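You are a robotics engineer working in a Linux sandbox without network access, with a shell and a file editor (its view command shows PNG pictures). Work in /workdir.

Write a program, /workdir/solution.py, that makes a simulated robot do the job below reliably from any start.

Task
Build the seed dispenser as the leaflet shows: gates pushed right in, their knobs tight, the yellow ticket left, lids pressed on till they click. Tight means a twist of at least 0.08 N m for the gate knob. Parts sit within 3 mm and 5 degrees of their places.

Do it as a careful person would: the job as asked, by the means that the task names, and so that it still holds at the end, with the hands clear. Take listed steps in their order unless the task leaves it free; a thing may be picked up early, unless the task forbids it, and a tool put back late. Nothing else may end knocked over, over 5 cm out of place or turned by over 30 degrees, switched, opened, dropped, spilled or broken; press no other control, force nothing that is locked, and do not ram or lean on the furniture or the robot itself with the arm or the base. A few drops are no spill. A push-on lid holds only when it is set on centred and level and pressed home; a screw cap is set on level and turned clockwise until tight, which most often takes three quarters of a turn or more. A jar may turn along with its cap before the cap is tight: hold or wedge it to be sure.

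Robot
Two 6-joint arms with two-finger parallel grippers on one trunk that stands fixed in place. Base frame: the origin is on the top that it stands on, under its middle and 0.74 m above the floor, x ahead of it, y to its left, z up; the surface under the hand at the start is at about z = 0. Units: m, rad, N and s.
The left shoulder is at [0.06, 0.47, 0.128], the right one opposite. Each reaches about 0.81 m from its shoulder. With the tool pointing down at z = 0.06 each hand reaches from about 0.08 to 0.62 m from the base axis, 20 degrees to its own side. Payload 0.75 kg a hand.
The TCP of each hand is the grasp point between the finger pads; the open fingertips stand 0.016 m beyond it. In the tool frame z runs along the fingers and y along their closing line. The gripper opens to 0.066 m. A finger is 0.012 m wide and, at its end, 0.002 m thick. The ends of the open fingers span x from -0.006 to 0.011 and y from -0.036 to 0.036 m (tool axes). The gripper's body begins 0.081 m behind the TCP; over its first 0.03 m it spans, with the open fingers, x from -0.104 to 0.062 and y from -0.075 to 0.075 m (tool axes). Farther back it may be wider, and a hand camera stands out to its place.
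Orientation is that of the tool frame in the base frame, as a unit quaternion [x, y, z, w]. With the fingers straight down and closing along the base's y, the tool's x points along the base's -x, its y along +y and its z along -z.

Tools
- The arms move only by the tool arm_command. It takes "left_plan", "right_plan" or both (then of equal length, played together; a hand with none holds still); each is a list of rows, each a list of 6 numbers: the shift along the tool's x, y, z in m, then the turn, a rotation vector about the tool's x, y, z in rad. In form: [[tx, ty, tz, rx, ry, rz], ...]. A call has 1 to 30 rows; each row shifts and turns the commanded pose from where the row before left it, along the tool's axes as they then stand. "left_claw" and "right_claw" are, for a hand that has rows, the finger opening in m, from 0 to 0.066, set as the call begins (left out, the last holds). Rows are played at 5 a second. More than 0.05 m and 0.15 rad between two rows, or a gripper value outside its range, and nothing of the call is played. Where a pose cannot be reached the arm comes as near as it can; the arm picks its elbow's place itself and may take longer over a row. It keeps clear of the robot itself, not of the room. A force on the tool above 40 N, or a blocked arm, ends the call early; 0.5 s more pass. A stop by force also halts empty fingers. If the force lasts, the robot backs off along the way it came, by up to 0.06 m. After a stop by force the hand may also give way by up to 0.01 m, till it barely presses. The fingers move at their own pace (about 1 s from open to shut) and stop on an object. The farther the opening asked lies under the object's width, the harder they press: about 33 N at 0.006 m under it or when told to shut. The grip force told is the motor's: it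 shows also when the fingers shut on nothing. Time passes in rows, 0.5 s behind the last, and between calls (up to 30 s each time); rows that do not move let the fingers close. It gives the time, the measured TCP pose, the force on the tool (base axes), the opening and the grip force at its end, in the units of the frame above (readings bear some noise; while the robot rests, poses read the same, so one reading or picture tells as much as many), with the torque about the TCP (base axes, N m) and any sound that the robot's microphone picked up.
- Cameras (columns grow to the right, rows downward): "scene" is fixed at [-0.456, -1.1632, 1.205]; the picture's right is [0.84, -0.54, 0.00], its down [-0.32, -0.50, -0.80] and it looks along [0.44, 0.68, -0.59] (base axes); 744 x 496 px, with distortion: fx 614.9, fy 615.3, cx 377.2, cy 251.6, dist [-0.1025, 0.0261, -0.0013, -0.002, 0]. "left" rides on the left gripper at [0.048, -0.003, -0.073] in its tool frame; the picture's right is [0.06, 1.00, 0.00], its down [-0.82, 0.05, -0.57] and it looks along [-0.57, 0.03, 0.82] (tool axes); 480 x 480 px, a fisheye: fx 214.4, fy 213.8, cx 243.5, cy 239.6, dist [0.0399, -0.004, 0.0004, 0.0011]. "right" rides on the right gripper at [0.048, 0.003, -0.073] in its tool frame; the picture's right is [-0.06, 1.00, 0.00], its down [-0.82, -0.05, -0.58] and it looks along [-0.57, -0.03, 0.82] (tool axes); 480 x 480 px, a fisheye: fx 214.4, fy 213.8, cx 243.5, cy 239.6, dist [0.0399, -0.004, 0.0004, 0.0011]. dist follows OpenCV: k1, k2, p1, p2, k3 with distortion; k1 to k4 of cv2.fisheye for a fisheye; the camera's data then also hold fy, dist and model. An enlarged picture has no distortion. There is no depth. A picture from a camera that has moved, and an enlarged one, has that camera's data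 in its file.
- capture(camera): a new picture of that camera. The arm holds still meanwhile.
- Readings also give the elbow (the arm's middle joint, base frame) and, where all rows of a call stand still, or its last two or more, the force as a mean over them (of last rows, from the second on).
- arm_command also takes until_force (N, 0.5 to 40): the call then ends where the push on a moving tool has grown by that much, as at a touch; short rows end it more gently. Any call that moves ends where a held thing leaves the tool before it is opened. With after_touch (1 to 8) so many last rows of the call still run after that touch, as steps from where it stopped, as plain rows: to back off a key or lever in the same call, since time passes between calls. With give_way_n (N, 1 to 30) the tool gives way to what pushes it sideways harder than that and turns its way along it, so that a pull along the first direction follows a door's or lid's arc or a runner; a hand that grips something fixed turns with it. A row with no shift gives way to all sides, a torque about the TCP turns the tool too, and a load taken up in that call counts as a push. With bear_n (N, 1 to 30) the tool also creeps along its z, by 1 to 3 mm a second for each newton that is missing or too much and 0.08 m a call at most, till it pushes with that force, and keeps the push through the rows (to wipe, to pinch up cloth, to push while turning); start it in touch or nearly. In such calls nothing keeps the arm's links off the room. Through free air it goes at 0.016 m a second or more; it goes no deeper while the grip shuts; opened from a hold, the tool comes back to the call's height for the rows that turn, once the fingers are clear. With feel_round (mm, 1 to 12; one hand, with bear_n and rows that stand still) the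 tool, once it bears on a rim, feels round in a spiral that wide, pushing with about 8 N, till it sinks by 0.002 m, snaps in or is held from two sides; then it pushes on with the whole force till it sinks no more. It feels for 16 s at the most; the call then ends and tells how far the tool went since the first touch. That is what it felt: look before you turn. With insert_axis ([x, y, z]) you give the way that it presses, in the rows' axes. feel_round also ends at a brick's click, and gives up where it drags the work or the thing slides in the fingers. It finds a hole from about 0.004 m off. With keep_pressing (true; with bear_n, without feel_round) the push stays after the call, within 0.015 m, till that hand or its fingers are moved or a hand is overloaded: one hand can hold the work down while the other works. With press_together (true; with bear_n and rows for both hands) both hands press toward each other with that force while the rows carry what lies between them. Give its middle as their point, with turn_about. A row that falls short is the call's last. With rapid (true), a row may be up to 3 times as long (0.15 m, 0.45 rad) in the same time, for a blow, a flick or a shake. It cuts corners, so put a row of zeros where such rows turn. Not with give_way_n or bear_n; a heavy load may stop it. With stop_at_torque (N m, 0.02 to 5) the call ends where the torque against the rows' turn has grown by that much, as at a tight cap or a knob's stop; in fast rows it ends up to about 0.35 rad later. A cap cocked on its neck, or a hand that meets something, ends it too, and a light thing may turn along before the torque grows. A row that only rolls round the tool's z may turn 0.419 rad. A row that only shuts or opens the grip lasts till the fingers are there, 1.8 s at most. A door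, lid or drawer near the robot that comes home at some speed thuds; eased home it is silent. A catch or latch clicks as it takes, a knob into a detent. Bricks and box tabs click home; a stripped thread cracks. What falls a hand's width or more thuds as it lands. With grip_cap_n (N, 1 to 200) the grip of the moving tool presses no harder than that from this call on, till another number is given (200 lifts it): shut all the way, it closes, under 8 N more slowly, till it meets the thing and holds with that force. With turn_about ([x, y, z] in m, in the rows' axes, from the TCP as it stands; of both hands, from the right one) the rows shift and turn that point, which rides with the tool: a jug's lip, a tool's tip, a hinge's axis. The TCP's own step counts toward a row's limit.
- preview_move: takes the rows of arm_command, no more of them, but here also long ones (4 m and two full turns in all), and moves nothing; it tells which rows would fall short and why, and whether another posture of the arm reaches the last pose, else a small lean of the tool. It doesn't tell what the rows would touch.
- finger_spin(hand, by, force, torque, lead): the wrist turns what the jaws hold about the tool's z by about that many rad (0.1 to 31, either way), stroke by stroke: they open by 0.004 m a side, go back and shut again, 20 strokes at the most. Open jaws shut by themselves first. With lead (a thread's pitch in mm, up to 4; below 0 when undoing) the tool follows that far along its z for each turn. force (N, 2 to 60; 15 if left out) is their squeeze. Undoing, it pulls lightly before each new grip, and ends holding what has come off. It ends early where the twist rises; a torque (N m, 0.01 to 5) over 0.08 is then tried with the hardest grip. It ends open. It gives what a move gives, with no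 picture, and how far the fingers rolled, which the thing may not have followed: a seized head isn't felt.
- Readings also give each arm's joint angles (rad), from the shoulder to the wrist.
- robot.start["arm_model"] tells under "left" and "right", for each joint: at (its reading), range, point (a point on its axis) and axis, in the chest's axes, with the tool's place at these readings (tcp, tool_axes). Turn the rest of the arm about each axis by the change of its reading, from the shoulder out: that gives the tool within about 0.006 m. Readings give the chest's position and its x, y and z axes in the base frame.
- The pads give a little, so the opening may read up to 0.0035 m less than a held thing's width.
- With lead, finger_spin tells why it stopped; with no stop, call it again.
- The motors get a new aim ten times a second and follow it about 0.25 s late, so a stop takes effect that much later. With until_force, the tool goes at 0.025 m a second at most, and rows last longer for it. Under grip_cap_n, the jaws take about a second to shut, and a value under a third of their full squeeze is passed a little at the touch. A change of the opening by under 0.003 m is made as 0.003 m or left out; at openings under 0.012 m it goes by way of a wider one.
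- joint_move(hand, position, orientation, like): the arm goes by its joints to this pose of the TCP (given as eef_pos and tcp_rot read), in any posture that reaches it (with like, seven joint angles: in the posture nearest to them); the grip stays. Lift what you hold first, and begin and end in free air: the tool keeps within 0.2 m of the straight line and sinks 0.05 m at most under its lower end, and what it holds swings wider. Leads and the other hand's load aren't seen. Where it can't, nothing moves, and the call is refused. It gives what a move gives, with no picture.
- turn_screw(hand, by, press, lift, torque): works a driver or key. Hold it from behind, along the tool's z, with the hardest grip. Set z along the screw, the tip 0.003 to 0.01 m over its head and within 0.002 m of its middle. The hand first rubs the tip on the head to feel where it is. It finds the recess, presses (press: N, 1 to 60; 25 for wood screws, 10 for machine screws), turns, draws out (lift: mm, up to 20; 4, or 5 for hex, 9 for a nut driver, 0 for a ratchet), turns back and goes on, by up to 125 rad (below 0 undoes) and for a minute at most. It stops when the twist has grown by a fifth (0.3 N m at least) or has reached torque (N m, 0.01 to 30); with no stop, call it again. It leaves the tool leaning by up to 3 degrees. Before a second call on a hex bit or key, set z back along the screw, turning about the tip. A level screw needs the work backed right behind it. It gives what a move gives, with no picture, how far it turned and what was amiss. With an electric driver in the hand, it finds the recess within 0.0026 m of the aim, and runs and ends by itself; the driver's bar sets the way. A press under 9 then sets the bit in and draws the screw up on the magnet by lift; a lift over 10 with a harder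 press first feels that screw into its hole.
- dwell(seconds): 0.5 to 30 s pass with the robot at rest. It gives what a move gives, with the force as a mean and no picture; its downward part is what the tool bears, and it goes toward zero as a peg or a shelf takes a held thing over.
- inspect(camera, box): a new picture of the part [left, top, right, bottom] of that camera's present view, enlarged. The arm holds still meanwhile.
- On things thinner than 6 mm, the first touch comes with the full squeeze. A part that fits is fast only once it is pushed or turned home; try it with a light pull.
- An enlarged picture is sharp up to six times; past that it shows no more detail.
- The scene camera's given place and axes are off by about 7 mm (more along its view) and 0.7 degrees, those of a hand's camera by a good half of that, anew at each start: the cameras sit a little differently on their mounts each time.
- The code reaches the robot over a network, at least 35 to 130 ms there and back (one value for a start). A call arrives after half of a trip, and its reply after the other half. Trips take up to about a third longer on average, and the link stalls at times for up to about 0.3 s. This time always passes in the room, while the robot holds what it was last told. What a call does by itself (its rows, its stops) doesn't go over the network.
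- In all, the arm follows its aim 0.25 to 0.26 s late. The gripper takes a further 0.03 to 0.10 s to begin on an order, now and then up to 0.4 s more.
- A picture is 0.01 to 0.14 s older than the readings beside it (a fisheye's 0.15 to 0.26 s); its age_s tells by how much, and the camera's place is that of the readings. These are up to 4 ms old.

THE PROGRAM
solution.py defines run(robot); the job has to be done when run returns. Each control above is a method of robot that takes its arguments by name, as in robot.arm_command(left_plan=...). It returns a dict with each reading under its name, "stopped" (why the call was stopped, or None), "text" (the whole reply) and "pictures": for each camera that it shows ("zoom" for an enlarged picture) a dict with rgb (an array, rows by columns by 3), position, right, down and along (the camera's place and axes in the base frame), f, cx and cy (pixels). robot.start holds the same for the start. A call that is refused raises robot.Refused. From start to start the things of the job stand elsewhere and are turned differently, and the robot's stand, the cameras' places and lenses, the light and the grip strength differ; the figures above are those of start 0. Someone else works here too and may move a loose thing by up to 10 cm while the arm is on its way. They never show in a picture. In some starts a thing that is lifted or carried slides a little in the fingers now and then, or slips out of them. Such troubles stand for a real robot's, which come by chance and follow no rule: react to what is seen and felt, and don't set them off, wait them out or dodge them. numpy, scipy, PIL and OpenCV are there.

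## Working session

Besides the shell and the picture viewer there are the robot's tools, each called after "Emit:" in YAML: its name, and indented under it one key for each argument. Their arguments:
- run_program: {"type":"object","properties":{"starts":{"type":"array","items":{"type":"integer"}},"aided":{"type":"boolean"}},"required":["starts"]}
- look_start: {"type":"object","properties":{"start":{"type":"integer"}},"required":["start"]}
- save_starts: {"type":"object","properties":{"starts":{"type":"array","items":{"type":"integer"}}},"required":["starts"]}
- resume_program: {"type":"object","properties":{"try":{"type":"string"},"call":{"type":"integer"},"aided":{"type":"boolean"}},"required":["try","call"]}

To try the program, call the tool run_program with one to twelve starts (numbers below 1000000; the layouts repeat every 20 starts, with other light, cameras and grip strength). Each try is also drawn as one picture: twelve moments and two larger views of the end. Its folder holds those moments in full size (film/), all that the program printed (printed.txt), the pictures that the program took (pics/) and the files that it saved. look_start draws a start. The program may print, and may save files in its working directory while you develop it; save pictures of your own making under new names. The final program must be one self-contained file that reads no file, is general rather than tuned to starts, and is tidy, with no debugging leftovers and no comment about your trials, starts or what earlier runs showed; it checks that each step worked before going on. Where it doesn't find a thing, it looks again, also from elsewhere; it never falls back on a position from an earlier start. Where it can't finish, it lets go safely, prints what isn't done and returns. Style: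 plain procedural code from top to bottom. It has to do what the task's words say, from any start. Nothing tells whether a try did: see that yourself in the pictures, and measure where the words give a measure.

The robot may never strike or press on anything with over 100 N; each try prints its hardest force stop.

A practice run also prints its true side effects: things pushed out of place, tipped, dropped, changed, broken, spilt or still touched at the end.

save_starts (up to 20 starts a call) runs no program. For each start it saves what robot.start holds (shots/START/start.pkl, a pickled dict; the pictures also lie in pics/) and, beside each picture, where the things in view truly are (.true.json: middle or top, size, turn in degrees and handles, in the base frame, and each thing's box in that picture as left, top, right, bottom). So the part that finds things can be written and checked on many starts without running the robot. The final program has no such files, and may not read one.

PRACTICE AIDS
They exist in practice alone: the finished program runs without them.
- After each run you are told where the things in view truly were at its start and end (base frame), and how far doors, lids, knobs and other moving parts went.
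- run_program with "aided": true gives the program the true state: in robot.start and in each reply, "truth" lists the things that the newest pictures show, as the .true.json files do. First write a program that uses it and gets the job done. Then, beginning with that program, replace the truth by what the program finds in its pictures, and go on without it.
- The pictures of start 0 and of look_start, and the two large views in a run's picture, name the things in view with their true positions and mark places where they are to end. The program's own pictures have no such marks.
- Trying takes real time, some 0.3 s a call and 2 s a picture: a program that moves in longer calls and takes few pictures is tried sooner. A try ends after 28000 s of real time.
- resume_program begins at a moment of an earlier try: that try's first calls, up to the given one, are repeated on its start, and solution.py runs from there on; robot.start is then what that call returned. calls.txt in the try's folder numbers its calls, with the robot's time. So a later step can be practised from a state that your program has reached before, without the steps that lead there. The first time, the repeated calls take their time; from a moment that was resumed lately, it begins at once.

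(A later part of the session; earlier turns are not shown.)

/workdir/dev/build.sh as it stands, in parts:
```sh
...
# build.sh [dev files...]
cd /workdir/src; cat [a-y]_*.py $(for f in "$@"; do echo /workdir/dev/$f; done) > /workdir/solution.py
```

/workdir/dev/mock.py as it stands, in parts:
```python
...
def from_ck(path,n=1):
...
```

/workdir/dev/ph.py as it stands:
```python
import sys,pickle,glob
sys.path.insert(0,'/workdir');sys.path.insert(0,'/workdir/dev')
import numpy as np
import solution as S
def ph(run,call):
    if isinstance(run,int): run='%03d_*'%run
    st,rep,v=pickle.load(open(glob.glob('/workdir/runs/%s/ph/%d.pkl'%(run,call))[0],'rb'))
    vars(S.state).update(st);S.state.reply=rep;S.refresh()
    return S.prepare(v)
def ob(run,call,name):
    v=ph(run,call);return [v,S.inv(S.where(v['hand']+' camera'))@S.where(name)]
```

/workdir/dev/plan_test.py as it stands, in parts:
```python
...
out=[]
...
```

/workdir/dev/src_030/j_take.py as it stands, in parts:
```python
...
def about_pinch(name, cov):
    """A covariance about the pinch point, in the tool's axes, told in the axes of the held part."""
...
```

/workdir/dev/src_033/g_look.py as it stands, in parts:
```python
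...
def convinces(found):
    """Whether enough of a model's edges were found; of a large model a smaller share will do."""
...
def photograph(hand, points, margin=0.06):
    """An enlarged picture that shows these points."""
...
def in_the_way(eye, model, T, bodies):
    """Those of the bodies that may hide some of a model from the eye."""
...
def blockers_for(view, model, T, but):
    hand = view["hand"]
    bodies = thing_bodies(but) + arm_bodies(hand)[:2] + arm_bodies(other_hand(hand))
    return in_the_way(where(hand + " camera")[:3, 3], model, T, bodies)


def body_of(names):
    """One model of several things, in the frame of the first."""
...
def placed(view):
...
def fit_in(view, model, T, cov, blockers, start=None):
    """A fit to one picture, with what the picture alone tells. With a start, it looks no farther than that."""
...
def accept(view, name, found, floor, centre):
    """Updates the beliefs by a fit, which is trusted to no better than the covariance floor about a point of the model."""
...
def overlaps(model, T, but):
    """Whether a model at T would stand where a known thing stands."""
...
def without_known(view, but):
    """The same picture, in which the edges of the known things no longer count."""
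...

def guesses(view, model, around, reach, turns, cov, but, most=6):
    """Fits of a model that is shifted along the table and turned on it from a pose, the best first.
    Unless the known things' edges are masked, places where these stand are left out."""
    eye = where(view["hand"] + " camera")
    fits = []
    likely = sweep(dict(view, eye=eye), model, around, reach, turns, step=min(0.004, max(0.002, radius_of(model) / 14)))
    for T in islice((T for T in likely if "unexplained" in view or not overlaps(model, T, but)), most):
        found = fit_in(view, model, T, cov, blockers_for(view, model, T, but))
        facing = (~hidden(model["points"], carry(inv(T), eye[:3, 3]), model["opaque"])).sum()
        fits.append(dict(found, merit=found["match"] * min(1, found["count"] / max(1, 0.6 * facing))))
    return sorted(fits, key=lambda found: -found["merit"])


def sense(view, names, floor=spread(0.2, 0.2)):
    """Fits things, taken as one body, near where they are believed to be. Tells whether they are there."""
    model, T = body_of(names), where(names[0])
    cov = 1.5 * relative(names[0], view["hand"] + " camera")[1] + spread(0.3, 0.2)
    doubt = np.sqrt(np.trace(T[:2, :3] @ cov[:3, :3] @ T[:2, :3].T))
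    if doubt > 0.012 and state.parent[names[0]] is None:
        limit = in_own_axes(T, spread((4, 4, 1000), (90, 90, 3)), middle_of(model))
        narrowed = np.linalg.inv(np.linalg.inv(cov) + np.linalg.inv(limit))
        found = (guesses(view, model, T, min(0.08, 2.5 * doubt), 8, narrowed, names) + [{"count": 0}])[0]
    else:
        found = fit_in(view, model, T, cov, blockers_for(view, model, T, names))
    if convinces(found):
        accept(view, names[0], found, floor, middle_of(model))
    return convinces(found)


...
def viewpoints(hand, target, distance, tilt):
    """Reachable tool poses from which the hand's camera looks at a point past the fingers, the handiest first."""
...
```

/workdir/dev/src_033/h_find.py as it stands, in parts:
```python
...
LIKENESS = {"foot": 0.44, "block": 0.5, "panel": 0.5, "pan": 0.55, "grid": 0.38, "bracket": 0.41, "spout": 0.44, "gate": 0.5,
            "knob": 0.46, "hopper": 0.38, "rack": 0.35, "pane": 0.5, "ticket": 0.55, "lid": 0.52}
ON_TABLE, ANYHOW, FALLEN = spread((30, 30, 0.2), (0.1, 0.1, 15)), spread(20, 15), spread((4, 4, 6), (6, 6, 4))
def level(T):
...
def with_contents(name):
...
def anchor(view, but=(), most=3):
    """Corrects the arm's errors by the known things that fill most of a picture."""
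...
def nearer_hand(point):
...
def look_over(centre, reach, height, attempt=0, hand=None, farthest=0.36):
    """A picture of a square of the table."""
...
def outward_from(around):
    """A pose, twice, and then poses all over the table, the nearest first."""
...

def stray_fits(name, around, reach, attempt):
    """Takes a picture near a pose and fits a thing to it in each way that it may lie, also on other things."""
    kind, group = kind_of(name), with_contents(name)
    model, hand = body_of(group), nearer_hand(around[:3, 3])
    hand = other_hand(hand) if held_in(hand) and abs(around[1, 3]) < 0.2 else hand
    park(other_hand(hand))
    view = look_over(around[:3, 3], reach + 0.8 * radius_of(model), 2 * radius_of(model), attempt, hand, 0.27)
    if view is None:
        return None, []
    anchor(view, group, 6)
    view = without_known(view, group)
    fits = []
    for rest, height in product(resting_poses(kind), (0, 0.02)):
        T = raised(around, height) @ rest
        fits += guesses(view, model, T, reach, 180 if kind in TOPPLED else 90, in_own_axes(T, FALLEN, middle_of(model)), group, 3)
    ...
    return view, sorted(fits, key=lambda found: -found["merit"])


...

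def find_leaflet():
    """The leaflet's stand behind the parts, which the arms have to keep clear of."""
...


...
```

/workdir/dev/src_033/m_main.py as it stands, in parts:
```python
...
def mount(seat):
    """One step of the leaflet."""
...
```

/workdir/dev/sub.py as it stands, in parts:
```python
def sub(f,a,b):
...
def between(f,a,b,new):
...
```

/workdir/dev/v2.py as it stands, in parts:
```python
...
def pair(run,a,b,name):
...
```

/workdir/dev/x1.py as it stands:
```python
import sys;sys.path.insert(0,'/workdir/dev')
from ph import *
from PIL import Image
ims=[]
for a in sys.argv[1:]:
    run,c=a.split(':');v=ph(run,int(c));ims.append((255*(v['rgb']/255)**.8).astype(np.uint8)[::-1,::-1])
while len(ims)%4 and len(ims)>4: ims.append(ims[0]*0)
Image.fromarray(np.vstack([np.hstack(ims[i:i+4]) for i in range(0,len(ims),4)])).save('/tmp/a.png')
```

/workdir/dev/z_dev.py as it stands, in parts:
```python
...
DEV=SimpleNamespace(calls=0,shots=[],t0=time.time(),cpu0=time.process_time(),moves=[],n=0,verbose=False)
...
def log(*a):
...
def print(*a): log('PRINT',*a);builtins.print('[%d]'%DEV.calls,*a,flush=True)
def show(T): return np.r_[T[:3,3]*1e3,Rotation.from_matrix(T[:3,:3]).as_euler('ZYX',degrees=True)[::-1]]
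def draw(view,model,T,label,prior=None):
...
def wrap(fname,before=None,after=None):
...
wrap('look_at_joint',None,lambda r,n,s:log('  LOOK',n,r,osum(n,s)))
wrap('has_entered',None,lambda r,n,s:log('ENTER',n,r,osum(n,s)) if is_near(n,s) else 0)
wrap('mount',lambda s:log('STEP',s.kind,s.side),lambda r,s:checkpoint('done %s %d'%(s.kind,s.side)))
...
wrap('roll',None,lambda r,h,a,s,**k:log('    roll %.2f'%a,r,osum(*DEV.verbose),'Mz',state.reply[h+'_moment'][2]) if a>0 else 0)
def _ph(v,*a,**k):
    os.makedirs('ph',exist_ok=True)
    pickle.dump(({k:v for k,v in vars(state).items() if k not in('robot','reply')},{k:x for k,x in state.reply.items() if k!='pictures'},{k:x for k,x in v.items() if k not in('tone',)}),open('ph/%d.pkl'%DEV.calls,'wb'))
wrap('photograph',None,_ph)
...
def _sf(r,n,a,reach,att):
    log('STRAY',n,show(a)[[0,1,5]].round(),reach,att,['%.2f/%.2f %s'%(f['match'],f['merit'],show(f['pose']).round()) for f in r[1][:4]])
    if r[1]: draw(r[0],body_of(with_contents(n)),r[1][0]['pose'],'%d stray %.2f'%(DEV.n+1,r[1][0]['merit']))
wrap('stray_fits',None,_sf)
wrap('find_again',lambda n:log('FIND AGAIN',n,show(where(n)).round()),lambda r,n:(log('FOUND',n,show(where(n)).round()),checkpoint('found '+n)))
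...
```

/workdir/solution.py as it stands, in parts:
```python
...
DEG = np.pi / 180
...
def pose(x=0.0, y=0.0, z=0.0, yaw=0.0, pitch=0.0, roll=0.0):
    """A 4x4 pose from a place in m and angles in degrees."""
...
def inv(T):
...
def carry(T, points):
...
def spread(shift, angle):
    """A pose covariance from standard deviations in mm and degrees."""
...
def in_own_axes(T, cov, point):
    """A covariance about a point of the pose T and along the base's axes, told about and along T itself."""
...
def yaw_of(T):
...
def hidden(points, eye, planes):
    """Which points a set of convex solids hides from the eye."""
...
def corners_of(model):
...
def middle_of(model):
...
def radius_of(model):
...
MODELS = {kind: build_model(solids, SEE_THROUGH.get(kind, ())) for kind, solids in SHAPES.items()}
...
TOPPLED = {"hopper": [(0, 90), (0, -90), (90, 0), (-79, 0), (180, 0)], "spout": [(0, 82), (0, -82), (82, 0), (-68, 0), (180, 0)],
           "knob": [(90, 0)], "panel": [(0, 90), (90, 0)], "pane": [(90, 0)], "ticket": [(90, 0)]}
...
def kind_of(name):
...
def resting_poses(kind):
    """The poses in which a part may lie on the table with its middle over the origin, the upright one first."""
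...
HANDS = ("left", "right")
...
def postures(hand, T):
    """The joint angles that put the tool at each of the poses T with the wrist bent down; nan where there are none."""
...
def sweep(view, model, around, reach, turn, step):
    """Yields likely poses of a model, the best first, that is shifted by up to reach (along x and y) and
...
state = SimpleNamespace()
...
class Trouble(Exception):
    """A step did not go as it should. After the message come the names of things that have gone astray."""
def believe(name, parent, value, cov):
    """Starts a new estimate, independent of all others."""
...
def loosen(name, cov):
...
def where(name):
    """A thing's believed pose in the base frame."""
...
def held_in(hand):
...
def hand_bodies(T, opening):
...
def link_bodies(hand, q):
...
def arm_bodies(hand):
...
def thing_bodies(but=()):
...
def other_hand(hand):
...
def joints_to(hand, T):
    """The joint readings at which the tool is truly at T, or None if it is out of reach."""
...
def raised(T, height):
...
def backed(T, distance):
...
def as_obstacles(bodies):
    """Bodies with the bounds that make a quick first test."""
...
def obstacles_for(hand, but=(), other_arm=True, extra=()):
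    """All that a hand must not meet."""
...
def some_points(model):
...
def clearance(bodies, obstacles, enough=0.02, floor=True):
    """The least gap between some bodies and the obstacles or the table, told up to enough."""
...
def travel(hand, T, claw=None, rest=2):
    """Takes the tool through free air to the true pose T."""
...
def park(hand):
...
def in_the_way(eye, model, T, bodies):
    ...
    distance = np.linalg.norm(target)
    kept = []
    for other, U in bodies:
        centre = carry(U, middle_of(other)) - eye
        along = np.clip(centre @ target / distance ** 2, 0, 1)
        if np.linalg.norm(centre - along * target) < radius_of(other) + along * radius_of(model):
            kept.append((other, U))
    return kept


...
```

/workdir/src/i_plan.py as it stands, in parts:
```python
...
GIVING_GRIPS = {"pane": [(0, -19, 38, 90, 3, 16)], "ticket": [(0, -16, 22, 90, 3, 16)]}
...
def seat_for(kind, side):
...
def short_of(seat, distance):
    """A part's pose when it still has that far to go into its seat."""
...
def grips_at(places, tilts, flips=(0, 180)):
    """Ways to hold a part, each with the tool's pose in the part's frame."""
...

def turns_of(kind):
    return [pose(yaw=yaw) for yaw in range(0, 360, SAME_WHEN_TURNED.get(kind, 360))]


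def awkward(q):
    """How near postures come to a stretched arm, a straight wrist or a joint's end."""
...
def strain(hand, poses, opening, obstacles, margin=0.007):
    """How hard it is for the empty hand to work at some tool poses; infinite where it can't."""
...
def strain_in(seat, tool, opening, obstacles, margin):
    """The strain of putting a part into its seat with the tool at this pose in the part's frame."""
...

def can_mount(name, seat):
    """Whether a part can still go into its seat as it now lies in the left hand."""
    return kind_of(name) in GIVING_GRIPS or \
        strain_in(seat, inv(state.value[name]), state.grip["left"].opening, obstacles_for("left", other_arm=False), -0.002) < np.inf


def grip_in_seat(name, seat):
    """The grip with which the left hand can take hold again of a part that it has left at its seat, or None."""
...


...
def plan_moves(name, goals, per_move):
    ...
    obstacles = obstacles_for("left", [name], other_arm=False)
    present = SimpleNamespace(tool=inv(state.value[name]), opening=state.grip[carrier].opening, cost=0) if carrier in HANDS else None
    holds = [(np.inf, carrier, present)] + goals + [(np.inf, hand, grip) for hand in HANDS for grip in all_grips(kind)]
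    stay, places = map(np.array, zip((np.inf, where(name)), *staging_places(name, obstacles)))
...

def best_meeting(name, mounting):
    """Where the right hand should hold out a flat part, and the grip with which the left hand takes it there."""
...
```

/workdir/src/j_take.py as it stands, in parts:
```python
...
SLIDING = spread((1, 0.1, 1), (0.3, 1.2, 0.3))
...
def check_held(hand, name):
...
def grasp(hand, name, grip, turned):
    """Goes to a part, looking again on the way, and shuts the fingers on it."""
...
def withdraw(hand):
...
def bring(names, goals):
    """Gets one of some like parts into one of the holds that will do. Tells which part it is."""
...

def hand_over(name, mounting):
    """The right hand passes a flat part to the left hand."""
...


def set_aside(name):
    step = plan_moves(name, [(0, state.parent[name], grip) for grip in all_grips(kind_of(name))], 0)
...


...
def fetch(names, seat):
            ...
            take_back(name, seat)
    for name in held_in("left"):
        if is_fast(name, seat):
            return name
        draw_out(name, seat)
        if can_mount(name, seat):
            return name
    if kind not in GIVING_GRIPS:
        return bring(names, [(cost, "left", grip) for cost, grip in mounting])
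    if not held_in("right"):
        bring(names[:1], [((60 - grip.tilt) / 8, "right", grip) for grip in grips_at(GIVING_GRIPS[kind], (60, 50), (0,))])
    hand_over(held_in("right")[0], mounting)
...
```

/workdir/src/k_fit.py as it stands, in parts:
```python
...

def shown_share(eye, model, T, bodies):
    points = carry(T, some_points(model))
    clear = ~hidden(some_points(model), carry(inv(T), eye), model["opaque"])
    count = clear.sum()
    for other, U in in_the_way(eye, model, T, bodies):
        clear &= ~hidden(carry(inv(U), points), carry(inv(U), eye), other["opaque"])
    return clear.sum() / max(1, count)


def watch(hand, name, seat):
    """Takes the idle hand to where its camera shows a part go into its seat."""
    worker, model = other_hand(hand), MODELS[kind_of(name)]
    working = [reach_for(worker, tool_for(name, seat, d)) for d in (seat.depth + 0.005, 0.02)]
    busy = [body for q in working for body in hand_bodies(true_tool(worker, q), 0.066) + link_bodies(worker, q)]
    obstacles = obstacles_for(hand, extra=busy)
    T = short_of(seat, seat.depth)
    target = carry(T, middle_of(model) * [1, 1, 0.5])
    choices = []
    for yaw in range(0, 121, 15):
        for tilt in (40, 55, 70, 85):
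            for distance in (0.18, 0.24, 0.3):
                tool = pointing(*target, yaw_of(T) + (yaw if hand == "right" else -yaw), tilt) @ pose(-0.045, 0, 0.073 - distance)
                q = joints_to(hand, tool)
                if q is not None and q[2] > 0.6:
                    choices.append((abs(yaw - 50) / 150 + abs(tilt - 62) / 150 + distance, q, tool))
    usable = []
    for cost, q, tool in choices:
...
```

```bash
cd /workdir; cat dev/sub.py; cat > /tmp/e1.py <<'EOF'
import sys;sys.path.insert(0,'/workdir/dev')
from sub import *
sub('g_look.py','''    bodies = thing_bodies(but) + arm_bodies(hand)[:2] + arm_bodies(other_hand(hand))
''','''    bodies = thing_bodies(but) + state.furniture + arm_bodies(hand)[:2] + arm_bodies(other_hand(hand))
''')
between('g_look.py','def guesses(','def sense(','''def shown_share(eye, model, T, bodies):
    """How much of a model's side that faces the eye is left in sight by the bodies."""
    points = carry(T, some_points(model))
    clear = ~hidden(some_points(model), carry(inv(T), eye), model["opaque"])
    count = clear.sum()
    for other, U in in_the_way(eye, model, T, bodies):
        clear &= ~hidden(carry(inv(U), points), carry(inv(U), eye), other["opaque"])
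    return clear.sum() / max(1, count)


def rated_fit(view, model, T, cov, but):
    """A fit whose merit also falls where little of the model is in the picture."""
    found = fit_in(view, model, T, cov, blockers_for(view, model, T, but))
    facing = (~hidden(model["points"], carry(inv(T), placed(view)["eye"][:3, 3]), model["opaque"])).sum()
    return dict(found, merit=found["match"] * min(1, found["count"] / max(1, 0.6 * facing)))


def guesses(view, model, around, reach, turns, cov, but, most=6):
    """Fits of a model that is shifted along the table and turned on it from a pose, the best first.
    Unless the known things' edges are masked, places where these stand are left out."""
    likely = sweep(placed(view), model, around, reach, turns, step=min(0.004, max(0.002, radius_of(model) / 14)))
    free = (T for T in likely if "unexplained" in view or not overlaps(model, T, but))
    return sorted((rated_fit(view, model, T, cov, but) for T in islice(free, most)), key=lambda found: -found["merit"])


''')
between('k_fit.py','def shown_share(','def watch(','')
between('h_find.py','def stray_fits(','def find_leaflet(','''def may_lie(name, T):
    """Whether a thing at T would rest on the table or on something else."""
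    model = MODELS[kind_of(name)]
    lowest = carry(T, model["points"])[:, 2].min()
    others = as_obstacles(thing_bodies(with_contents(name)) + state.furniture)
    return lowest > -0.01 and min(lowest, clearance([(model, T)], others, floor=False)) < 0.008


def stray_fits(name, around, reach, attempt):
    """Takes a picture near a pose and fits a thing to it in each way that it may lie, also on other things."""
    kind, group = kind_of(name), with_contents(name)
    model, hand = body_of(group), nearer_hand(around[:3, 3])
    hand = other_hand(hand) if held_in(hand) and abs(around[1, 3]) < 0.2 else hand
    park(other_hand(hand))
    view = look_over(around[:3, 3], reach + 0.8 * radius_of(model), 2 * radius_of(model), attempt, hand, 0.27)
    if view is None:
        return hand, []
    anchor(view, group, 6)
    view = without_known(view, group)
    fits = []
    for rest, height in product(resting_poses(kind), (0, 0.02)):
        T = raised(around, height) @ rest
        fits += guesses(view, model, T, reach, 180 if kind in TOPPLED else 90, in_own_axes(T, FALLEN, middle_of(model)), group, 3)
    fits = [found for found in fits if found["count"] > 40 and found["merit"] > 0.6 * LIKENESS[kind] and may_lie(name, found["pose"])]
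    return hand, sorted(fits, key=lambda found: -found["merit"])


def confirm(name, hand, fits):
    """Tries some fits of a thing on a picture from another side, and takes the best if it suits both."""
    group = with_contents(name)
    model, T, first = body_of(group), fits[0]["pose"], where(hand + " camera")[:3, 3]
    target = carry(T, middle_of(model))

    def worth(tool):
        eye = carry(tool, state.value[hand + " camera"][:3, 3])
        return shown_share(eye, model, T, thing_bodies(group) + state.furniture) + min(0.4, 3 * np.linalg.norm(eye - first))

    travel(hand, max(viewpoints(hand, target, 0.1 + 2 * radius_of(model), 35) + [where(hand)], key=worth))
    view = photograph(hand, carry(T, corners_of(model)), 0.3)
    anchor(view, group, 6)
    view = without_known(view, group)
    pairs = [(found, rated_fit(view, model, found["pose"], spread(3, 3), group)) for found in fits]
    found, again = max(pairs, key=lambda pair: pair[0]["merit"] + pair[1]["merit"])
    if found["merit"] + again["merit"] < 2 * LIKENESS[kind_of(name)] - 0.14 or not convinces(again):
        return False
    T = again["pose"]
    flat = T[2, 2] > np.cos(4 * DEG) and abs(T[2, 3]) < 0.004
    believe(name, None, level(T) if flat else found["pose"], ON_TABLE if flat else spread(4, 4))
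    accept(view, name, again, spread(0.5, 0.5), middle_of(model))
    return True


def find_again(name):
    """Searches outward for a thing that has fallen or been moved, and makes sure of it from close by."""
    middle, before, tried = middle_of(body_of(with_contents(name))), where(name), []
    for attempt, around in enumerate(outward_from(level(before @ pose(*middle)))):
        for guess in stray_fits(name, around, 0.12, attempt if attempt < 2 else 0)[1][:5]:
            at = carry(guess["pose"], middle)
            if all(np.linalg.norm(at - other) > 0.03 for other in tried):
                tried.append(at)
                believe(name, None, guess["pose"], ANYHOW)
                hand, fits = stray_fits(name, pose(*at[:2], 0, yaw_of(around)), 0.025, attempt % 2)
                if fits and fits[0]["merit"] > LIKENESS[kind_of(name)] - 0.12 and confirm(name, hand, fits[:5]):
                    return
        tried = tried if attempt else []
    believe(name, None, before, ANYHOW)
    raise Trouble("can't find the " + kind_of(name))


''')
sub('../dev/z_dev.py',"wrap('has_entered',None,lambda r,n,s:","wrap('has_entered',None,lambda r,n,s,*a:")
sub('../dev/z_dev.py',"""    if r[1]: draw(r[0],body_of(with_contents(n)),r[1][0]['pose'],'%d stray %.2f'%(DEV.n+1,r[1][0]['merit']))
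""","""    if r[1]: draw(DEV.view,body_of(with_contents(n)),r[1][0]['pose'],'%d stray %.2f'%(DEV.n+1,r[1][0]['merit']))
wrap('confirm',lambda *a:setattr(DEV,'conf',1),lambda r,*a:(setattr(DEV,'conf',0),log('CONFIRM',r)))
wrap('rated_fit',None,lambda r,*a:log('    second %.2f/%.2f n=%d'%(r['match'],r['merit'],r['count']),show(r['pose']).round()) if getattr(DEV,'conf',0) and not getattr(DEV,'quiet',0) else 0)
""")
sub('../dev/z_dev.py',"def _ph(v,*a,**k):\n","def _ph(v,*a,**k):\n    DEV.view=v\n")
EOF
python /tmp/e1.py; dev/build.sh; python -m py_compile solution.py; grep -n "FOUND\|STRAY" runs/033_start4[2579]/log.txt runs/033_start5[47]/log.txt | cut -c1-230 | head -50
```

```text
def sub(f,a,b):
    f='/workdir/src/'+f if not f.startswith('/') else f
    s=open(f).read();assert s.count(a)==1,(f,s.count(a),a);open(f,'w').write(s.replace(a,b))
def between(f,a,b,new):
    p='/workdir/src/'+f;s=open(p).read();i=s.index(a);j=s.index(b,i) if b else len(s);open(p,'w').write(s[:i]+new+s[j:])
runs/033_start42/log.txt:436:[336 452s] STRAY spout 2 [159.  40.   0.] 0.12 0 ['0.71/0.71 [139.  99.  84. 177.   1.   3.]', '0.70/0.70 [137.  99.  79. 176.  -1.   3.]', '0.66/0.66 [ 139.   99.   86. -179.    3.   93.]', '0.65/0.65
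runs/033_start42/log.txt:451:[338 463s] STRAY spout 2 [133.  97.   0.] 0.025 0 ['0.63/0.63 [138.  97.  -1.   0.   0.   3.]', '0.59/0.59 [138.  97.  -1.   0.  -0.  93.]', '0.57/0.57 [ 138.   97.   -1.   -0.   -0. -177.]', '0.52/0.5
runs/033_start42/log.txt:453:[338 463s] FOUND spout 2 [138.  97.  -0.   0.   0.   3.]
runs/033_start45/log.txt:196:[156 201s] STRAY pan [405. 280.  89.] 0.12 0 ['0.71/0.71 [376. 275.   6.  -0.   0.  88.]', '0.70/0.70 [377. 275.   6.  -1.   1.  88.]', '0.69/0.69 [375. 276.  11.  -0.  -1.  88.]', '0.68/0.68 [375. 276
runs/033_start45/log.txt:201:[158 205s] STRAY pan [376. 275.  89.] 0.025 0 ['0.76/0.76 [376. 274.   5.   2.   0.  88.]', '0.75/0.75 [377. 274.   2.  -0.   0.  88.]', '0.74/0.74 [377. 272.  -2.  -4.   0.  88.]', '0.73/0.73 [376. 27
runs/033_start45/log.txt:203:[158 205s] FOUND pan [376. 274.   5.   2.   1.  88.]
runs/033_start47/log.txt:247:[204 259s] STRAY grid [615. 248.   6.] 0.12 0 ['0.63/0.63 [616. 249.  -1.  -2.   0.   4.]', '0.55/0.55 [618. 227.  -1.  -4.   0.   4.]', '0.55/0.55 [610. 250.   9.   1.   2.   3.]', '0.51/0.51 [614. 27
runs/033_start47/log.txt:250:[206 262s] STRAY grid [616. 249.   6.] 0.025 0 ['0.63/0.63 [617. 248.  -1.  -0.  -0.   5.]', '0.60/0.60 [609. 250.  11.  -1.   0.   5.]', '0.59/0.59 [618. 227.   2.  -2.   1.   4.]', '0.56/0.56 [613. 2
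runs/033_start47/log.txt:252:[206 262s] FOUND grid [617. 248.  -0.  -0.  -0.   5.]
runs/033_start47/log.txt:268:[220 280s] STRAY grid [617. 248.   5.] 0.12 0 ['0.66/0.66 [672. 223.  -0.  -2.   1.   4.]', '0.60/0.60 [662. 227.  14.   1.   4.   6.]', '0.60/0.60 [673. 202.   1.  -3.   1.   4.]', '0.56/0.56 [670. 24
runs/033_start47/log.txt:271:[222 284s] STRAY grid [672. 223.   5.] 0.025 0 ['0.63/0.63 [673. 222.  -1.  -0.  -0.   5.]', '0.61/0.61 [665. 224.  12.  -1.   0.   5.]', '0.60/0.60 [674. 201.   2.  -2.   1.   5.]', '0.59/0.59 [673. 2
runs/033_start47/log.txt:273:[222 284s] FOUND grid [673. 222.  -0.  -0.  -0.   5.]
runs/033_start47/log.txt:420:[325 419s] STRAY spout 1 [356. -37. -22.] 0.12 0 ['0.63/0.63 [410. -24.  17.   2.  75. -67.]', '0.60/0.60 [ 410.  -24.   16.  -75.    1. -159.]', '0.60/0.60 [409. -24.  18.  -1. -75. 112.]', '0.54/0.54
runs/033_start47/log.txt:434:[327 428s] STRAY spout 1 [420. -52. -22.] 0.025 0 ['0.72/0.72 [410. -24.  16.   1.  74. -68.]', '0.64/0.64 [ 410.  -24.   16.  -74.    0. -159.]', '0.60/0.60 [410. -26.  18.  -1. -72. 112.]', '0.58/0.5
runs/033_start47/log.txt:436:[327 428s] FOUND spout 1 [410. -24.  16.   1.  74. -68.]
runs/033_start47/log.txt:465:[337 447s] STRAY spout 2 [ 365. -175.   -4.] 0.12 0 ['0.66/0.66 [ 363. -196.   87. -173.   -7.  -16.]', '0.58/0.58 [ 372. -191.   62.  173.    6.  163.]', '0.58/0.58 [ 372. -191.   62. -174.    6. -106
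runs/033_start47/log.txt:479:[339 455s] STRAY spout 2 [ 363. -192.   -4.] 0.025 0 ['0.61/0.61 [ 369. -192.    0.    0.   -0.  -17.]', '0.60/0.60 [ 369. -192.   -0.    0.   -0.  -16.]', '0.59/0.59 [ 361. -200.   86. -165.   -7.  -1
runs/033_start47/log.txt:481:[339 455s] FOUND spout 2 [ 369. -192.    0.    0.   -0.  -17.]
runs/033_start47/log.txt:577:[411 558s] STRAY spout 1 [420. -52. -68.] 0.12 0 ['0.61/0.61 [410. -25.  18.   3.  74. -65.]', '0.60/0.60 [410. -26.  20.  -4. -74. 115.]', '0.59/0.59 [ 410.  -25.   18.  -74.    1. -159.]', '0.57/0.57
runs/033_start47/log.txt:591:[413 567s] STRAY spout 1 [421. -52. -68.] 0.025 0 ['0.72/0.72 [410. -24.  17.   1.  74. -68.]', '0.64/0.64 [ 410.  -24.   16.  -74.    0. -159.]', '0.59/0.59 [410. -26.  19.  -1. -72. 112.]', '0.56/0.5
runs/033_start47/log.txt:593:[413 567s] FOUND spout 1 [410. -24.  17.   1.  74. -68.]
runs/033_start47/log.txt:619:[420 580s] STRAY spout 1 [420. -52. -68.] 0.12 0 ['0.58/0.58 [410. -24.  18.   4.  75. -65.]', '0.56/0.56 [409. -26.  20.  -4. -74. 116.]', '0.55/0.55 [ 410.  -25.   18.  -75.    1. -158.]', '0.55/0.55
runs/033_start47/log.txt:633:[422 589s] STRAY spout 1 [421. -52. -68.] 0.025 0 ['0.71/0.71 [410. -25.  17.   1.  74. -68.]', '0.63/0.63 [ 410.  -25.   16.  -73.    0. -159.]', '0.58/0.58 [410. -26.  19.  -1. -72. 112.]', '0.56/0.5
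runs/033_start47/log.txt:635:[422 589s] FOUND spout 1 [410. -25.  17.   1.  73. -68.]
runs/033_start47/log.txt:661:[429 602s] STRAY spout 1 [420. -52. -68.] 0.12 0 ['0.59/0.59 [410. -25.  18.   3.  74. -66.]', '0.57/0.57 [409. -26.  20.  -3. -74. 115.]', '0.56/0.56 [ 410.  -25.   17.  -75.    1. -159.]', '0.55/0.55
runs/033_start47/log.txt:675:[431 610s] STRAY spout 1 [420. -52. -68.] 0.025 0 ['0.71/0.71 [409. -25.  16.   0.  73. -68.]', '0.71/0.71 [409. -25.  17.   1.  74. -68.]', '0.65/0.65 [409. -25.  16.  -1. -73. 112.]', '0.63/0.63 [ 40
runs/033_start47/log.txt:677:[431 610s] FOUND spout 1 [409. -25.  16.   0.  73. -68.]
runs/033_start47/log.txt:703:[438 623s] STRAY spout 1 [420. -52. -68.] 0.12 0 ['0.60/0.60 [409. -25.  18.   2.  74. -66.]', '0.58/0.58 [409. -26.  20.  -4. -74. 116.]', '0.57/0.57 [ 409.  -25.   17.  -75.    1. -159.]', '0.55/0.55
runs/033_start47/log.txt:717:[440 632s] STRAY spout 1 [420. -52. -68.] 0.025 0 ['0.72/0.72 [409. -25.  16.   0.  73. -69.]', '0.71/0.71 [409. -25.  17.   0.  74. -69.]', '0.64/0.64 [ 410.  -25.   16.  -73.    0. -159.]', '0.58/0.5
runs/033_start47/log.txt:719:[440 632s] FOUND spout 1 [409. -25.  16.   0.  73. -69.]
runs/033_start47/log.txt:745:[447 644s] STRAY spout 1 [420. -52. -69.] 0.12 0 ['0.59/0.59 [410. -26.  18.   2.  73. -66.]', '0.58/0.58 [409. -26.  20.  -3. -73. 115.]', '0.56/0.56 [ 410.  -26.   18.  -74.    1. -159.]', '0.56/0.56
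runs/033_start47/log.txt:759:[449 653s] STRAY spout 1 [420. -53. -69.] 0.025 0 ['0.72/0.72 [409. -25.  16.   0.  73. -69.]', '0.71/0.71 [409. -25.  17.   0.  74. -68.]', '0.63/0.63 [ 409.  -25.   16.  -73.    0. -159.]', '0.58/0.5
runs/033_start47/log.txt:761:[449 653s] FOUND spout 1 [409. -25.  16.   0.  73. -69.]
runs/033_start47/log.txt:787:[456 666s] STRAY spout 1 [420. -52. -69.] 0.12 0 ['0.60/0.60 [409. -26.  18.   1.  73. -67.]', '0.59/0.59 [409. -27.  20.  -2. -73. 114.]', '0.57/0.57 [ 410.  -26.   18.  -74.    0. -159.]', '0.57/0.57
runs/033_start47/log.txt:801:[458 674s] STRAY spout 1 [420. -53. -69.] 0.025 0 ['0.72/0.72 [409. -25.  16.  -0.  73. -69.]', '0.65/0.65 [409. -25.  16.  -0. -73. 112.]', '0.63/0.63 [ 409.  -25.   16.  -73.   -0. -159.]', '0.57/0.5
runs/033_start47/log.txt:803:[458 674s] FOUND spout 1 [409. -25.  16.  -0.  73. -69.]
runs/033_start49/log.txt:452:[328 429s] STRAY spout 1 [356. -94.  -9.] 0.12 0 ['0.49/0.49 [379. -11.   0.   6.  -0.  -8.]', '0.46/0.46 [ 374.  -22.   65. -172.    1.   81.]', '0.46/0.46 [ 381.  -13.    0.    3.    5. -102.]', '0.4
runs/033_start49/log.txt:466:[330 438s] STRAY spout 1 [374. -13.  -9.] 0.025 0 ['0.59/0.59 [378. -14.   1.   0.  -0.  -6.]', '0.59/0.59 [378. -14.   0.   0.  -0.  -6.]', '0.59/0.59 [ 374.  -33.   40.   10.  -70. -106.]', '0.57/0.5
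runs/033_start49/log.txt:468:[330 438s] FOUND spout 1 [378. -14.   0.   0.  -0.  -6.]
runs/033_start49/log.txt:582:[412 560s] STRAY foot [414. 159.  -2.] 0.12 0 ['0.53/0.53 [415. 160.  -0.   0.   0.  -2.]', '0.52/0.52 [416. 160.  -1.   0.   0.  -2.]', '0.43/0.43 [415. 159.   6.   1.  -2.  -3.]', '0.41/0.41 [413. 13
runs/033_start49/log.txt:586:[414 580s] STRAY foot [415. 160.  -2.] 0.025 0 ['0.51/0.51 [415. 159.   0.  -0.   0.  -2.]', '0.51/0.51 [415. 160.   1.   0.   0.  -2.]', '0.39/0.39 [413. 138.  12.  -3.  -1.  -2.]', '0.31/0.31 [416. 1
runs/033_start49/log.txt:588:[414 580s] FOUND foot [415. 159.   0.   0.   0.  -2.]
runs/033_start54/log.txt:225:[173 220s] STRAY pan [326. 349.  92.] 0.12 0 ['0.67/0.67 [251. 412.   7.  -3.  -2.  92.]', '0.66/0.66 [251. 412.   7.  -4.  -2.  91.]', '0.65/0.65 [251. 411.  10.  -4.  -2.  92.]', '0.59/0.59 [248. 411
runs/033_start54/log.txt:229:[175 223s] STRAY pan [250. 411.  92.] 0.025 0 ['0.73/0.73 [249. 410.   2.   0.   0.  91.]', '0.73/0.73 [249. 413.   2.   0.   0.  91.]', '0.71/0.71 [249. 410.   2.   0.   1.  91.]', '0.51/0.51 [235. 41
runs/033_start54/log.txt:231:[175 223s] FOUND pan [249. 410.   0.   0.   0.  91.]
runs/033_start57/log.txt:421:[317 438s] STRAY spout 2 [ 353. -141.   12.] 0.12 0 ['0.61/0.61 [ 375.  -84.   88. -171.   -8.    8.]', '0.60/0.60 [ 378.  -78.   70. -170.   -8.   10.]', '0.60/0.60 [382. -72.  -5.  -1.  -0. -79.]', '
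runs/033_start57/log.txt:436:[319 448s] STRAY spout 2 [373. -79.  12.] 0.025 0 ['0.62/0.62 [380. -73.  -0.   0.  -1.  12.]', '0.61/0.61 [380. -73.  -0.   0.  -1.  12.]', '0.56/0.56 [ 380.  -73.   -0.   -0.    0. -168.]', '0.56/0.5
runs/033_start57/log.txt:438:[319 448s] FOUND spout 2 [380. -73.  -0.   0.  -0.  12.]
```

```bash
cd /workdir; cat > /tmp/e2.py <<'EOF'
import sys;sys.path.insert(0,'/workdir/dev')
from sub import *
sub('h_find.py','''    fits = [found for found in fits if found["count"] > 40 and found["merit"] > 0.6 * LIKENESS[kind] and may_lie(name, found["pose"])]
    return hand, sorted(fits, key=lambda found: -found["merit"])
''','''    kept = []
    for found in sorted(fits, key=lambda found: -found["merit"]):
        if found["count"] > 40 and found["merit"] > 0.6 * LIKENESS[kind] and may_lie(name, found["pose"]) \\
                and all(np.abs(found["pose"] - other["pose"])[:3].dot([0.03, 0.03, 0.03, 1]).max() > 0.005 for other in kept):
            kept.append(found)
    return hand, kept
''')
sub('h_find.py','confirm(name, hand, fits[:5])','confirm(name, hand, fits[:10])')
sub('h_find.py','''        for guess in stray_fits(name, around, 0.12, attempt if attempt < 2 else 0)[1][:5]:''','''        for guess in stray_fits(name, around, 0.12, attempt if attempt < 2 else 0)[1][:6]:''')
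between('i_plan.py','def best_meeting(',None,'''@cache
def meeting_places():
    """Poses between the arms in which a part may be held out, and their costs. It is best held upright."""
    turns = np.array(list(product(range(-180, 180, 30), range(-90, 91, 30), range(-90, 91, 15))))
    spots = np.array([pose(*spot) for spot in product((0.27, 0.22), (0.06, 0.0, -0.06), (0.18, 0.24))])
    places = spots[:, None] @ np.array([pose(0, 0, 0, *angles) for angles in turns])
    return places.reshape(-1, 4, 4), np.tile((np.abs(turns) - 15).clip(0).sum(1) / 25, len(spots))


def best_meeting(name, giver, hold, offers):
    """Where a hand that holds a part should hold it out, and by which of some grips (each with a cost) the other takes it."""
    taker, (places, extra), choices = other_hand(giver), meeting_places(), []
    giving = extra + awkward(postures(giver, places @ hold.tool))
    in_place = as_obstacles(hand_bodies(hold.tool, hold.opening))
    for (cost, grip), turned in product(offers, turns_of(kind_of(name))):
        if clearance(hand_bodies(turned @ grip.tool, grip.opening), in_place, floor=False) > 0.001:
            least = giving + cost + awkward(postures(taker, places @ turned @ grip.tool))
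            choices += [(least[k], cost + extra[k], places[k], grip, turned) for k in np.argsort(least)[:20] if least[k] < np.inf]
    best, room = SimpleNamespace(cost=np.inf), thing_bodies([name]) + state.furniture
    for least, cost, T, grip, turned in sorted(choices, key=lambda choice: choice[0]):
        tool = T @ hold.tool
        cost += strain(giver, [tool, backed(tool, 0.05)], hold.opening, as_obstacles(room)) if least < best.cost else np.inf
        if cost < best.cost:
            obstacles = as_obstacles(room + hand_bodies(tool, hold.opening) + link_bodies(giver, joints_to(giver, tool)))
            cost += strain(taker, [backed(T @ turned @ grip.tool, d) for d in (0, 0.06)], grip.opening, obstacles)
            best = SimpleNamespace(cost=cost, tool=tool, grip=grip, turned=turned) if cost < best.cost else best
    return best


def giving_grips(name, mounting):
    """The grips with which the right hand can pass a flat part on to be mounted, each with its cost."""
    grips = grips_at(GIVING_GRIPS[kind_of(name)], (60, 50, 40, 30), (0,))
    costs = [((60 - grip.tilt) / 10 + best_meeting(name, "right", grip, mounting).cost, grip) for grip in grips]
    return [(cost, grip) for cost, grip in costs if cost < np.inf]
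''')
sub('i_plan.py','''    present = SimpleNamespace(tool=inv(state.value[name]), opening=state.grip[carrier].opening, cost=0) if carrier in HANDS else None
''','''    present = hold_on(name) if carrier in HANDS else None
''')
sub('i_plan.py','''def turns_of(kind):''','''def hold_on(name):
    """The grip in which a part now truly lies."""
    return SimpleNamespace(tool=inv(state.value[name]), opening=state.grip[state.parent[name]].opening, cost=0)


def turns_of(kind):''')
between('i_plan.py','def can_mount(','def grip_in_seat(','''def can_mount(name, seat):
    """Whether a part can still go into its seat as it now lies in the left hand."""
    hold = hold_on(name)
    return strain_in(seat, hold.tool, hold.opening, obstacles_for("left", other_arm=False), -0.002) < np.inf


''')
between('j_take.py','def hand_over(','def set_aside(','''def hand_over(name, offers):
    """Passes a part to the other hand, which takes it by one of some grips."""
    giver = state.parent[name]
    meeting = best_meeting(name, giver, hold_on(name), offers)
    if meeting.cost == np.inf:
        raise Trouble("the hands can't meet")
    travel(giver, meeting.tool)
    loosen(name, about_pinch(name, SLIDING))
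    check_held(giver, name)
    grasp(other_hand(giver), name, meeting.grip, meeting.turned)
    withdraw(giver)
    check_held(other_hand(giver), name)


''')
between('j_take.py','    if not held_in("right"):\n        bring(names[:1]',None,'''    for name in held_in("left"):
        hand_over(name, giving_grips(name, mounting))
    if not held_in("right"):
        bring(names, [(cost, "right", grip) for cost, grip in giving_grips(names[0], mounting)])
    hand_over(held_in("right")[0], mounting)
    return held_in("left")[0]


''')
EOF
python /tmp/e2.py; dev/build.sh; python -m py_compile solution.py
cat > /tmp/w/m1.py <<'EOF'
import sys;sys.path.insert(0,'/workdir/dev')
from plan_test import *
import glob
# can_mount for flat parts at the 'holding' checkpoints, and at the looks
for d in sorted(glob.glob('/workdir/runs/033_start*')):
    L=open(d+'/log.txt').read();res=[]
    for n,c in re.findall(r'CHECKPOINT holding ((?:pane|ticket) \d) call (\d+)',L):
        r=from_ck(d+'/ck/%s.pkl'%c);k=kind_of(n);side=-1 if (k,-1) not in state.mounted else 1
        seat=seat_for(k,side);hold=hold_on(n);ob=obstacles_for('left',other_arm=False)
        T=short_of(seat,seat.drop)@hold.tool;b=hand_bodies(T,hold.opening)
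        res.append('%s %s f%.1f p%.0f'%(k[0],can_mount(n,seat),1e3*clearance(b[:2],ob),1e3*clearance(b[2:],ob)))
    print(d[-2:],res)
EOF
cd /tmp/w; python m1.py; python /workdir/dev/plan_test.py 13 17 12 17 2 5
```

```text
42 ['p True f1.7 p20', 'p True f2.0 p20', 't True f8.8 p20', 't True f7.7 p20']
45 ['p True f3.0 p20', 'p True f3.0 p20', 't True f7.0 p20', 't True f6.9 p20']
46 ['p True f1.9 p20', 'p True f2.9 p20', 't True f8.3 p20', 't True f7.5 p20']
47 []
48 []
49 ['p True f2.9 p20', 'p True f1.6 p20', 't True f7.6 p20', 't True f7.3 p20']
50 ['p True f2.5 p20', 'p True f1.7 p20', 't True f11.0 p20', 't True f8.4 p20']
52 ['p True f1.7 p20']
54 ['p True f3.0 p20', 'p True f2.9 p20', 't True f7.8 p20', 't True f8.0 p20']
57 ['p True f2.3 p20', 'p False f3.7 p20', 'p False f3.7 p20', 'p False f3.7 p20', 'p False f3.7 p20', 'p False f3.7 p20', 'p False f3.7 p20']
58 ['p True f2.0 p20', 'p True f2.9 p20', 't True f7.6 p20', 't True f7.7 p20']
59 ['p True f2.9 p20', 'p True f3.0 p20', 't True f6.8 p20', 't True f8.7 p20']
12 cpu 9s sim 252 calls 164 r:pan1(z39:90/60) l:pan1(z58:-90/30) r:pan2(z40:90/40) l:pan2(z59:-90/40) r:tic2(z23:90/60) l:tic2(z39:-90/30) r:tic1(z23:90/60) l:tic1(z39:-90/30)
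17 cpu 11s sim 257 calls 166 r:pan2(z39:90/60) l:pan2(z59:-90/40) r:pan1(z39:90/60) l:pan1(z58:-90/30) r:tic2(z23:90/60) l:tic2(z39:-90/30) r:tic1(z23:90/60) l:tic1(z39:-90/30)
2 cpu 11s sim 254 calls 165 r:pan2(z39:90/60) l:pan2(z59:-90/40) r:pan1(z39:90/60) l:pan1(z58:-90/30) r:tic2(z23:90/60) l:tic2(z39:-90/30) r:tic1(z23:90/60) l:tic1(z39:-90/30)
5 cpu 11s sim 258 calls 166 r:pan2(z39:90/60) l:pan2(z59:-90/40) r:pan1(z39:90/60) l:pan1(z58:-90/30) r:tic2(z23:90/60) l:tic2(z39:-90/30) r:tic1(z23:90/60) l:tic1(z39:-90/30)
```

```bash
cd /tmp/w; cat > m2.py <<'EOF'
import sys;sys.path.insert(0,'/workdir/dev')
from plan_test import *
om=S.best_meeting
def bm(*a):
    m=om(*a)
    if m.cost<np.inf and len(traceback.extract_stack())<6: out.append('meet%s c%.1f'%(show(m.tool@inv(a[2].tool)).round(),m.cost))
    return m
S.best_meeting=bm
for a in sys.argv[1:]:
    run,c,kind,side=a.split(':')
    r=from_ck('/workdir/runs/%s/ck/%s.pkl'%(run,c));out.clear();t=time.time();state.unsure=set();state.astray=set()
    try: S.mount(seat_for(kind,int(side)))
    except Trouble as e: out.append('FAIL %s %s'%(e,[f.name for f in traceback.extract_tb(e.__traceback__)][1:]))
    print(a,'cpu %.0fs'%(time.time()-t),' '.join(out),flush=True)
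EOF
ls /workdir/runs/033_start57/ck | tr '\n' ' '; python m2.py 033_start57:1082:pane:1 033_start52:895:pane:1 033_start47:402:spout:1; grep -n "GRASP left pane\|GRASP right pane" /workdir/runs/033_start4[256]/log.txt | cut -c1-150
```

```text
1009.pkl 1033.pkl 105.pkl 1063.pkl 1082.pkl 1087.pkl 1092.pkl 1097.pkl 1102.pkl 1107.pkl 1112.pkl 1117.pkl 1122.pkl 1127.pkl 1132.pkl 1137.pkl 118.pkl 142.pkl 156.pkl 185.pkl 200.pkl 227.pkl 242.pkl 266.pkl 281.pkl 305.pkl 308.pkl 319.pkl 356.pkl 380.pkl 392.pkl 452.pkl 458.pkl 526.pkl 534.pkl 546.pkl 585.pkl 600.pkl 65.pkl 699.pkl 716.pkl 731.pkl 769.pkl 80.pkl 860.pkl 878.pkl 896.pkl 914.pkl 930.pkl 945.pkl 969.pkl 033_start57:1082:pane:1 cpu 1s 
033_start52:895:pane:1 cpu 3s meet[220.  -0. 240. -15.   0.   0.] c1.4 meet[220.  60. 240.   0.   0.   0.] c2.2 meet[220.  -0. 240.   0.   0.   0.] c3.2 meet[220.  60. 240.  15.   0.   0.] c4.5 r:pan2(z40:90/40) meet[220.   0. 240.   0.   0.   0.] c3.2 l:pan2(z59:-90/40)
033_start47:402:spout:1 cpu 1s FAIL ('no hand can take the spout', 'spout 1') ['mount', 'fetch', 'bring']
/workdir/runs/033_start42/log.txt:82:[66 88s] GRASP left panel 2 grip [ 0.  0. 99.] yaw 0 tilt 20 [504. 390.   6.  -0.  -0.  -6.]
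/workdir/runs/033_start42/log.txt:132:[106 139s] GRASP left panel 1 grip [ 0.  0. 98.] yaw 0 tilt 0 [508. 439.   6.  -0.  -0.  -5.]
/workdir/runs/033_start42/log.txt:963:[881 1297s] GRASP right pane 1 grip [  0. -19.  40.] yaw 90 tilt 60 [ 470. -280.    6.   -0.   -0.   13.]
/workdir/runs/033_start42/log.txt:973:[896 1325s] GRASP left pane 1 grip [ 0.  2. 59.] yaw -90 tilt 40 [224. -59. 236. -14.  -0.  -1.]
/workdir/runs/033_start42/log.txt:1027:[936 1380s] GRASP right pane 2 grip [  0. -19.  40.] yaw 90 tilt 60 [ 510. -271.    6.    0.   -0.   13.]
/workdir/runs/033_start42/log.txt:1037:[951 1405s] GRASP left pane 2 grip [ 0.  2. 59.] yaw -90 tilt 30 [224.  -3. 234. -16.  -0.  -0.]
/workdir/runs/033_start45/log.txt:82:[66 85s] GRASP left panel 1 grip [ 0.  0. 99.] yaw 0 tilt 20 [519. 420.   6.   0.  -0.  -4.]
/workdir/runs/033_start45/log.txt:131:[104 133s] GRASP left panel 2 grip [ 0.  0. 98.] yaw 0 tilt 0 [514. 373.   6.  -0.  -0.  -4.]
/workdir/runs/033_start45/log.txt:941:[909 1325s] GRASP right pane 1 grip [  0. -19.  40.] yaw 90 tilt 60 [ 472. -245.    6.    0.   -0.   -5.]
/workdir/runs/033_start45/log.txt:951:[926 1352s] GRASP left pane 1 grip [ 0.  2. 59.] yaw -90 tilt 40 [222. -58. 239. -15.  -0.  -0.]
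/workdir/runs/033_start45/log.txt:1005:[966 1406s] GRASP right pane 2 grip [  0. -19.  40.] yaw 90 tilt 60 [ 512. -248.    6.    0.   -0.   -5.]
/workdir/runs/033_start45/log.txt:1015:[981 1430s] GRASP left pane 2 grip [ 0.  2. 59.] yaw -90 tilt 30 [223.   2. 240. -15.  -1.  -0.]
/workdir/runs/033_start46/log.txt:82:[66 86s] GRASP left panel 1 grip [ 0.  0. 99.] yaw 0 tilt 20 [436. 448.   6.   0.  -0.   5.]
/workdir/runs/033_start46/log.txt:132:[104 136s] GRASP left panel 2 grip [ 0.  0. 98.] yaw 0 tilt 0 [439. 399.   6.  -0.  -0.   5.]
/workdir/runs/033_start46/log.txt:960:[906 1328s] GRASP right pane 1 grip [  0. -19.  40.] yaw 90 tilt 60 [ 477. -279.    6.   -0.   -0.    3.]
/workdir/runs/033_start46/log.txt:970:[923 1356s] GRASP left pane 1 grip [ 0.  2. 59.] yaw -90 tilt 40 [224. -58. 241. -15.  -1.   1.]
/workdir/runs/033_start46/log.txt:1024:[961 1410s] GRASP right pane 2 grip [  0. -19.  40.] yaw 90 tilt 60 [ 518. -276.    6.    0.   -0.    4.]
/workdir/runs/033_start46/log.txt:1034:[978 1437s] GRASP left pane 2 grip [ 0.  2. 59.] yaw -90 tilt 30 [221.  -1. 236. -16.  -0.   0.]
```

```bash
cd /tmp/w; python m2.py 033_start57:1082:pane:-1 033_start57:1087:pane:-1; cat > m3.py <<'EOF'
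import sys;sys.path.insert(0,'/workdir/dev')
from plan_test import *
r=from_ck('/workdir/runs/033_start47/ck/402.pkl')
for n in state.things:
    if state.parent[n] is None: print(n,show(where(n)).round())
print(show(state.furniture[1][1]))
EOF
python m3.py; ls /workdir/runs/033_start47/ph | tr '\n' ' ' | cut -c1-900; cd /workdir; python dev/x1.py 033_start47:325 033_start47:327
```

```text
033_start57:1082:pane:-1 cpu 1s meet[220. -60. 240. -15.   0.   0.] c2.2 meet[220.  60. 240.   0.   0.   0.] c2.2 meet[220.  -0. 240.   0.   0.   0.] c3.2 meet[220.  60. 240.  15.   0.   0.] c4.4 FAIL the hands can't meet ['mount', 'fetch', 'hand_over']
033_start57:1087:pane:-1 cpu 0s meet[220. -60. 240. -15.   0.   0.] c2.2 meet[220.  60. 240.   0.   0.   0.] c2.2 meet[220.  -0. 240.   0.   0.   0.] c3.2 meet[220.  60. 240.  15.   0.   0.] c4.4 FAIL the hands can't meet ['mount', 'fetch', 'hand_over']
foot [421. 116.  -0.   0.   0.  -2.]
block [498. 400.  -0.  -0.  -0.  -3.]
gate 1 [238. 162.   0.  -0.   0.  -5.]
gate 2 [233.  87.   0.  -0.   0.  11.]
spout 1 [410. -24.  16.   1.  74. -68.]
hopper 1 [ 510. -142.    0.    0.   -0.  -18.]
hopper 2 [514. -42.   0.   0.  -0.   7.]
rack [ 503. -280.   -0.   -0.   -0.    8.]
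lid 1 [ 244. -106.    0.   -0.   -0.    6.]
lid 2 [242. -14.  -0.  -0.   0.  25.]
knob 1 [ 135. -177.    0.    0.    0.    8.]
knob 2 [ 293. -207.    0.   -0.   -0.    7.]
[ 6.051e+02 -7.150e+01  9.800e+00 -3.000e-01 -4.000e-01 -1.100e+00]
102.pkl 103.pkl 106.pkl 108.pkl 116.pkl 119.pkl 120.pkl 123.pkl 124.pkl 134.pkl 135.pkl 139.pkl 140.pkl 143.pkl 145.pkl 15.pkl 153.pkl 155.pkl 159.pkl 160.pkl 163.pkl 164.pkl 174.pkl 175.pkl 179.pkl 18.pkl 180.pkl 183.pkl 185.pkl 204.pkl 206.pkl 208.pkl 210.pkl 22.pkl 220.pkl 222.pkl 224.pkl 226.pkl 23.pkl 234.pkl 236.pkl 240.pkl 241.pkl 244.pkl 245.pkl 25.pkl 255.pkl 256.pkl 26.pkl 260.pkl 261.pkl 264.pkl 266.pkl 274.pkl 277.pkl 278.pkl 28.pkl 281.pkl 282.pkl 29.pkl 293.pkl 294.pkl 298.pkl 299.pkl 302.pkl 304.pkl 31.pkl 314.pkl 32.pkl 325.pkl 327.pkl 329.pkl 337.pkl 339.pkl 34.pkl 341.pkl 343.pkl 35.pkl 352.pkl 354.pkl 362.pkl 365.pkl 367.pkl 37.pkl 377.pkl 38.pkl 380.pkl 381.pkl 384.pkl 385.pkl 39.pkl 396.pkl 397.pkl 401.pkl 402.pkl 411.pkl 413.pkl 42.pkl 420.pkl 422.pkl 429.pkl 431.pkl 438.pkl 44.pkl 440.pkl 447.pkl 449.pkl 456.pkl 458.pkl 46.pkl 47.pkl 48.pkl 5.pkl 50.pkl 51.pkl 52.p
```

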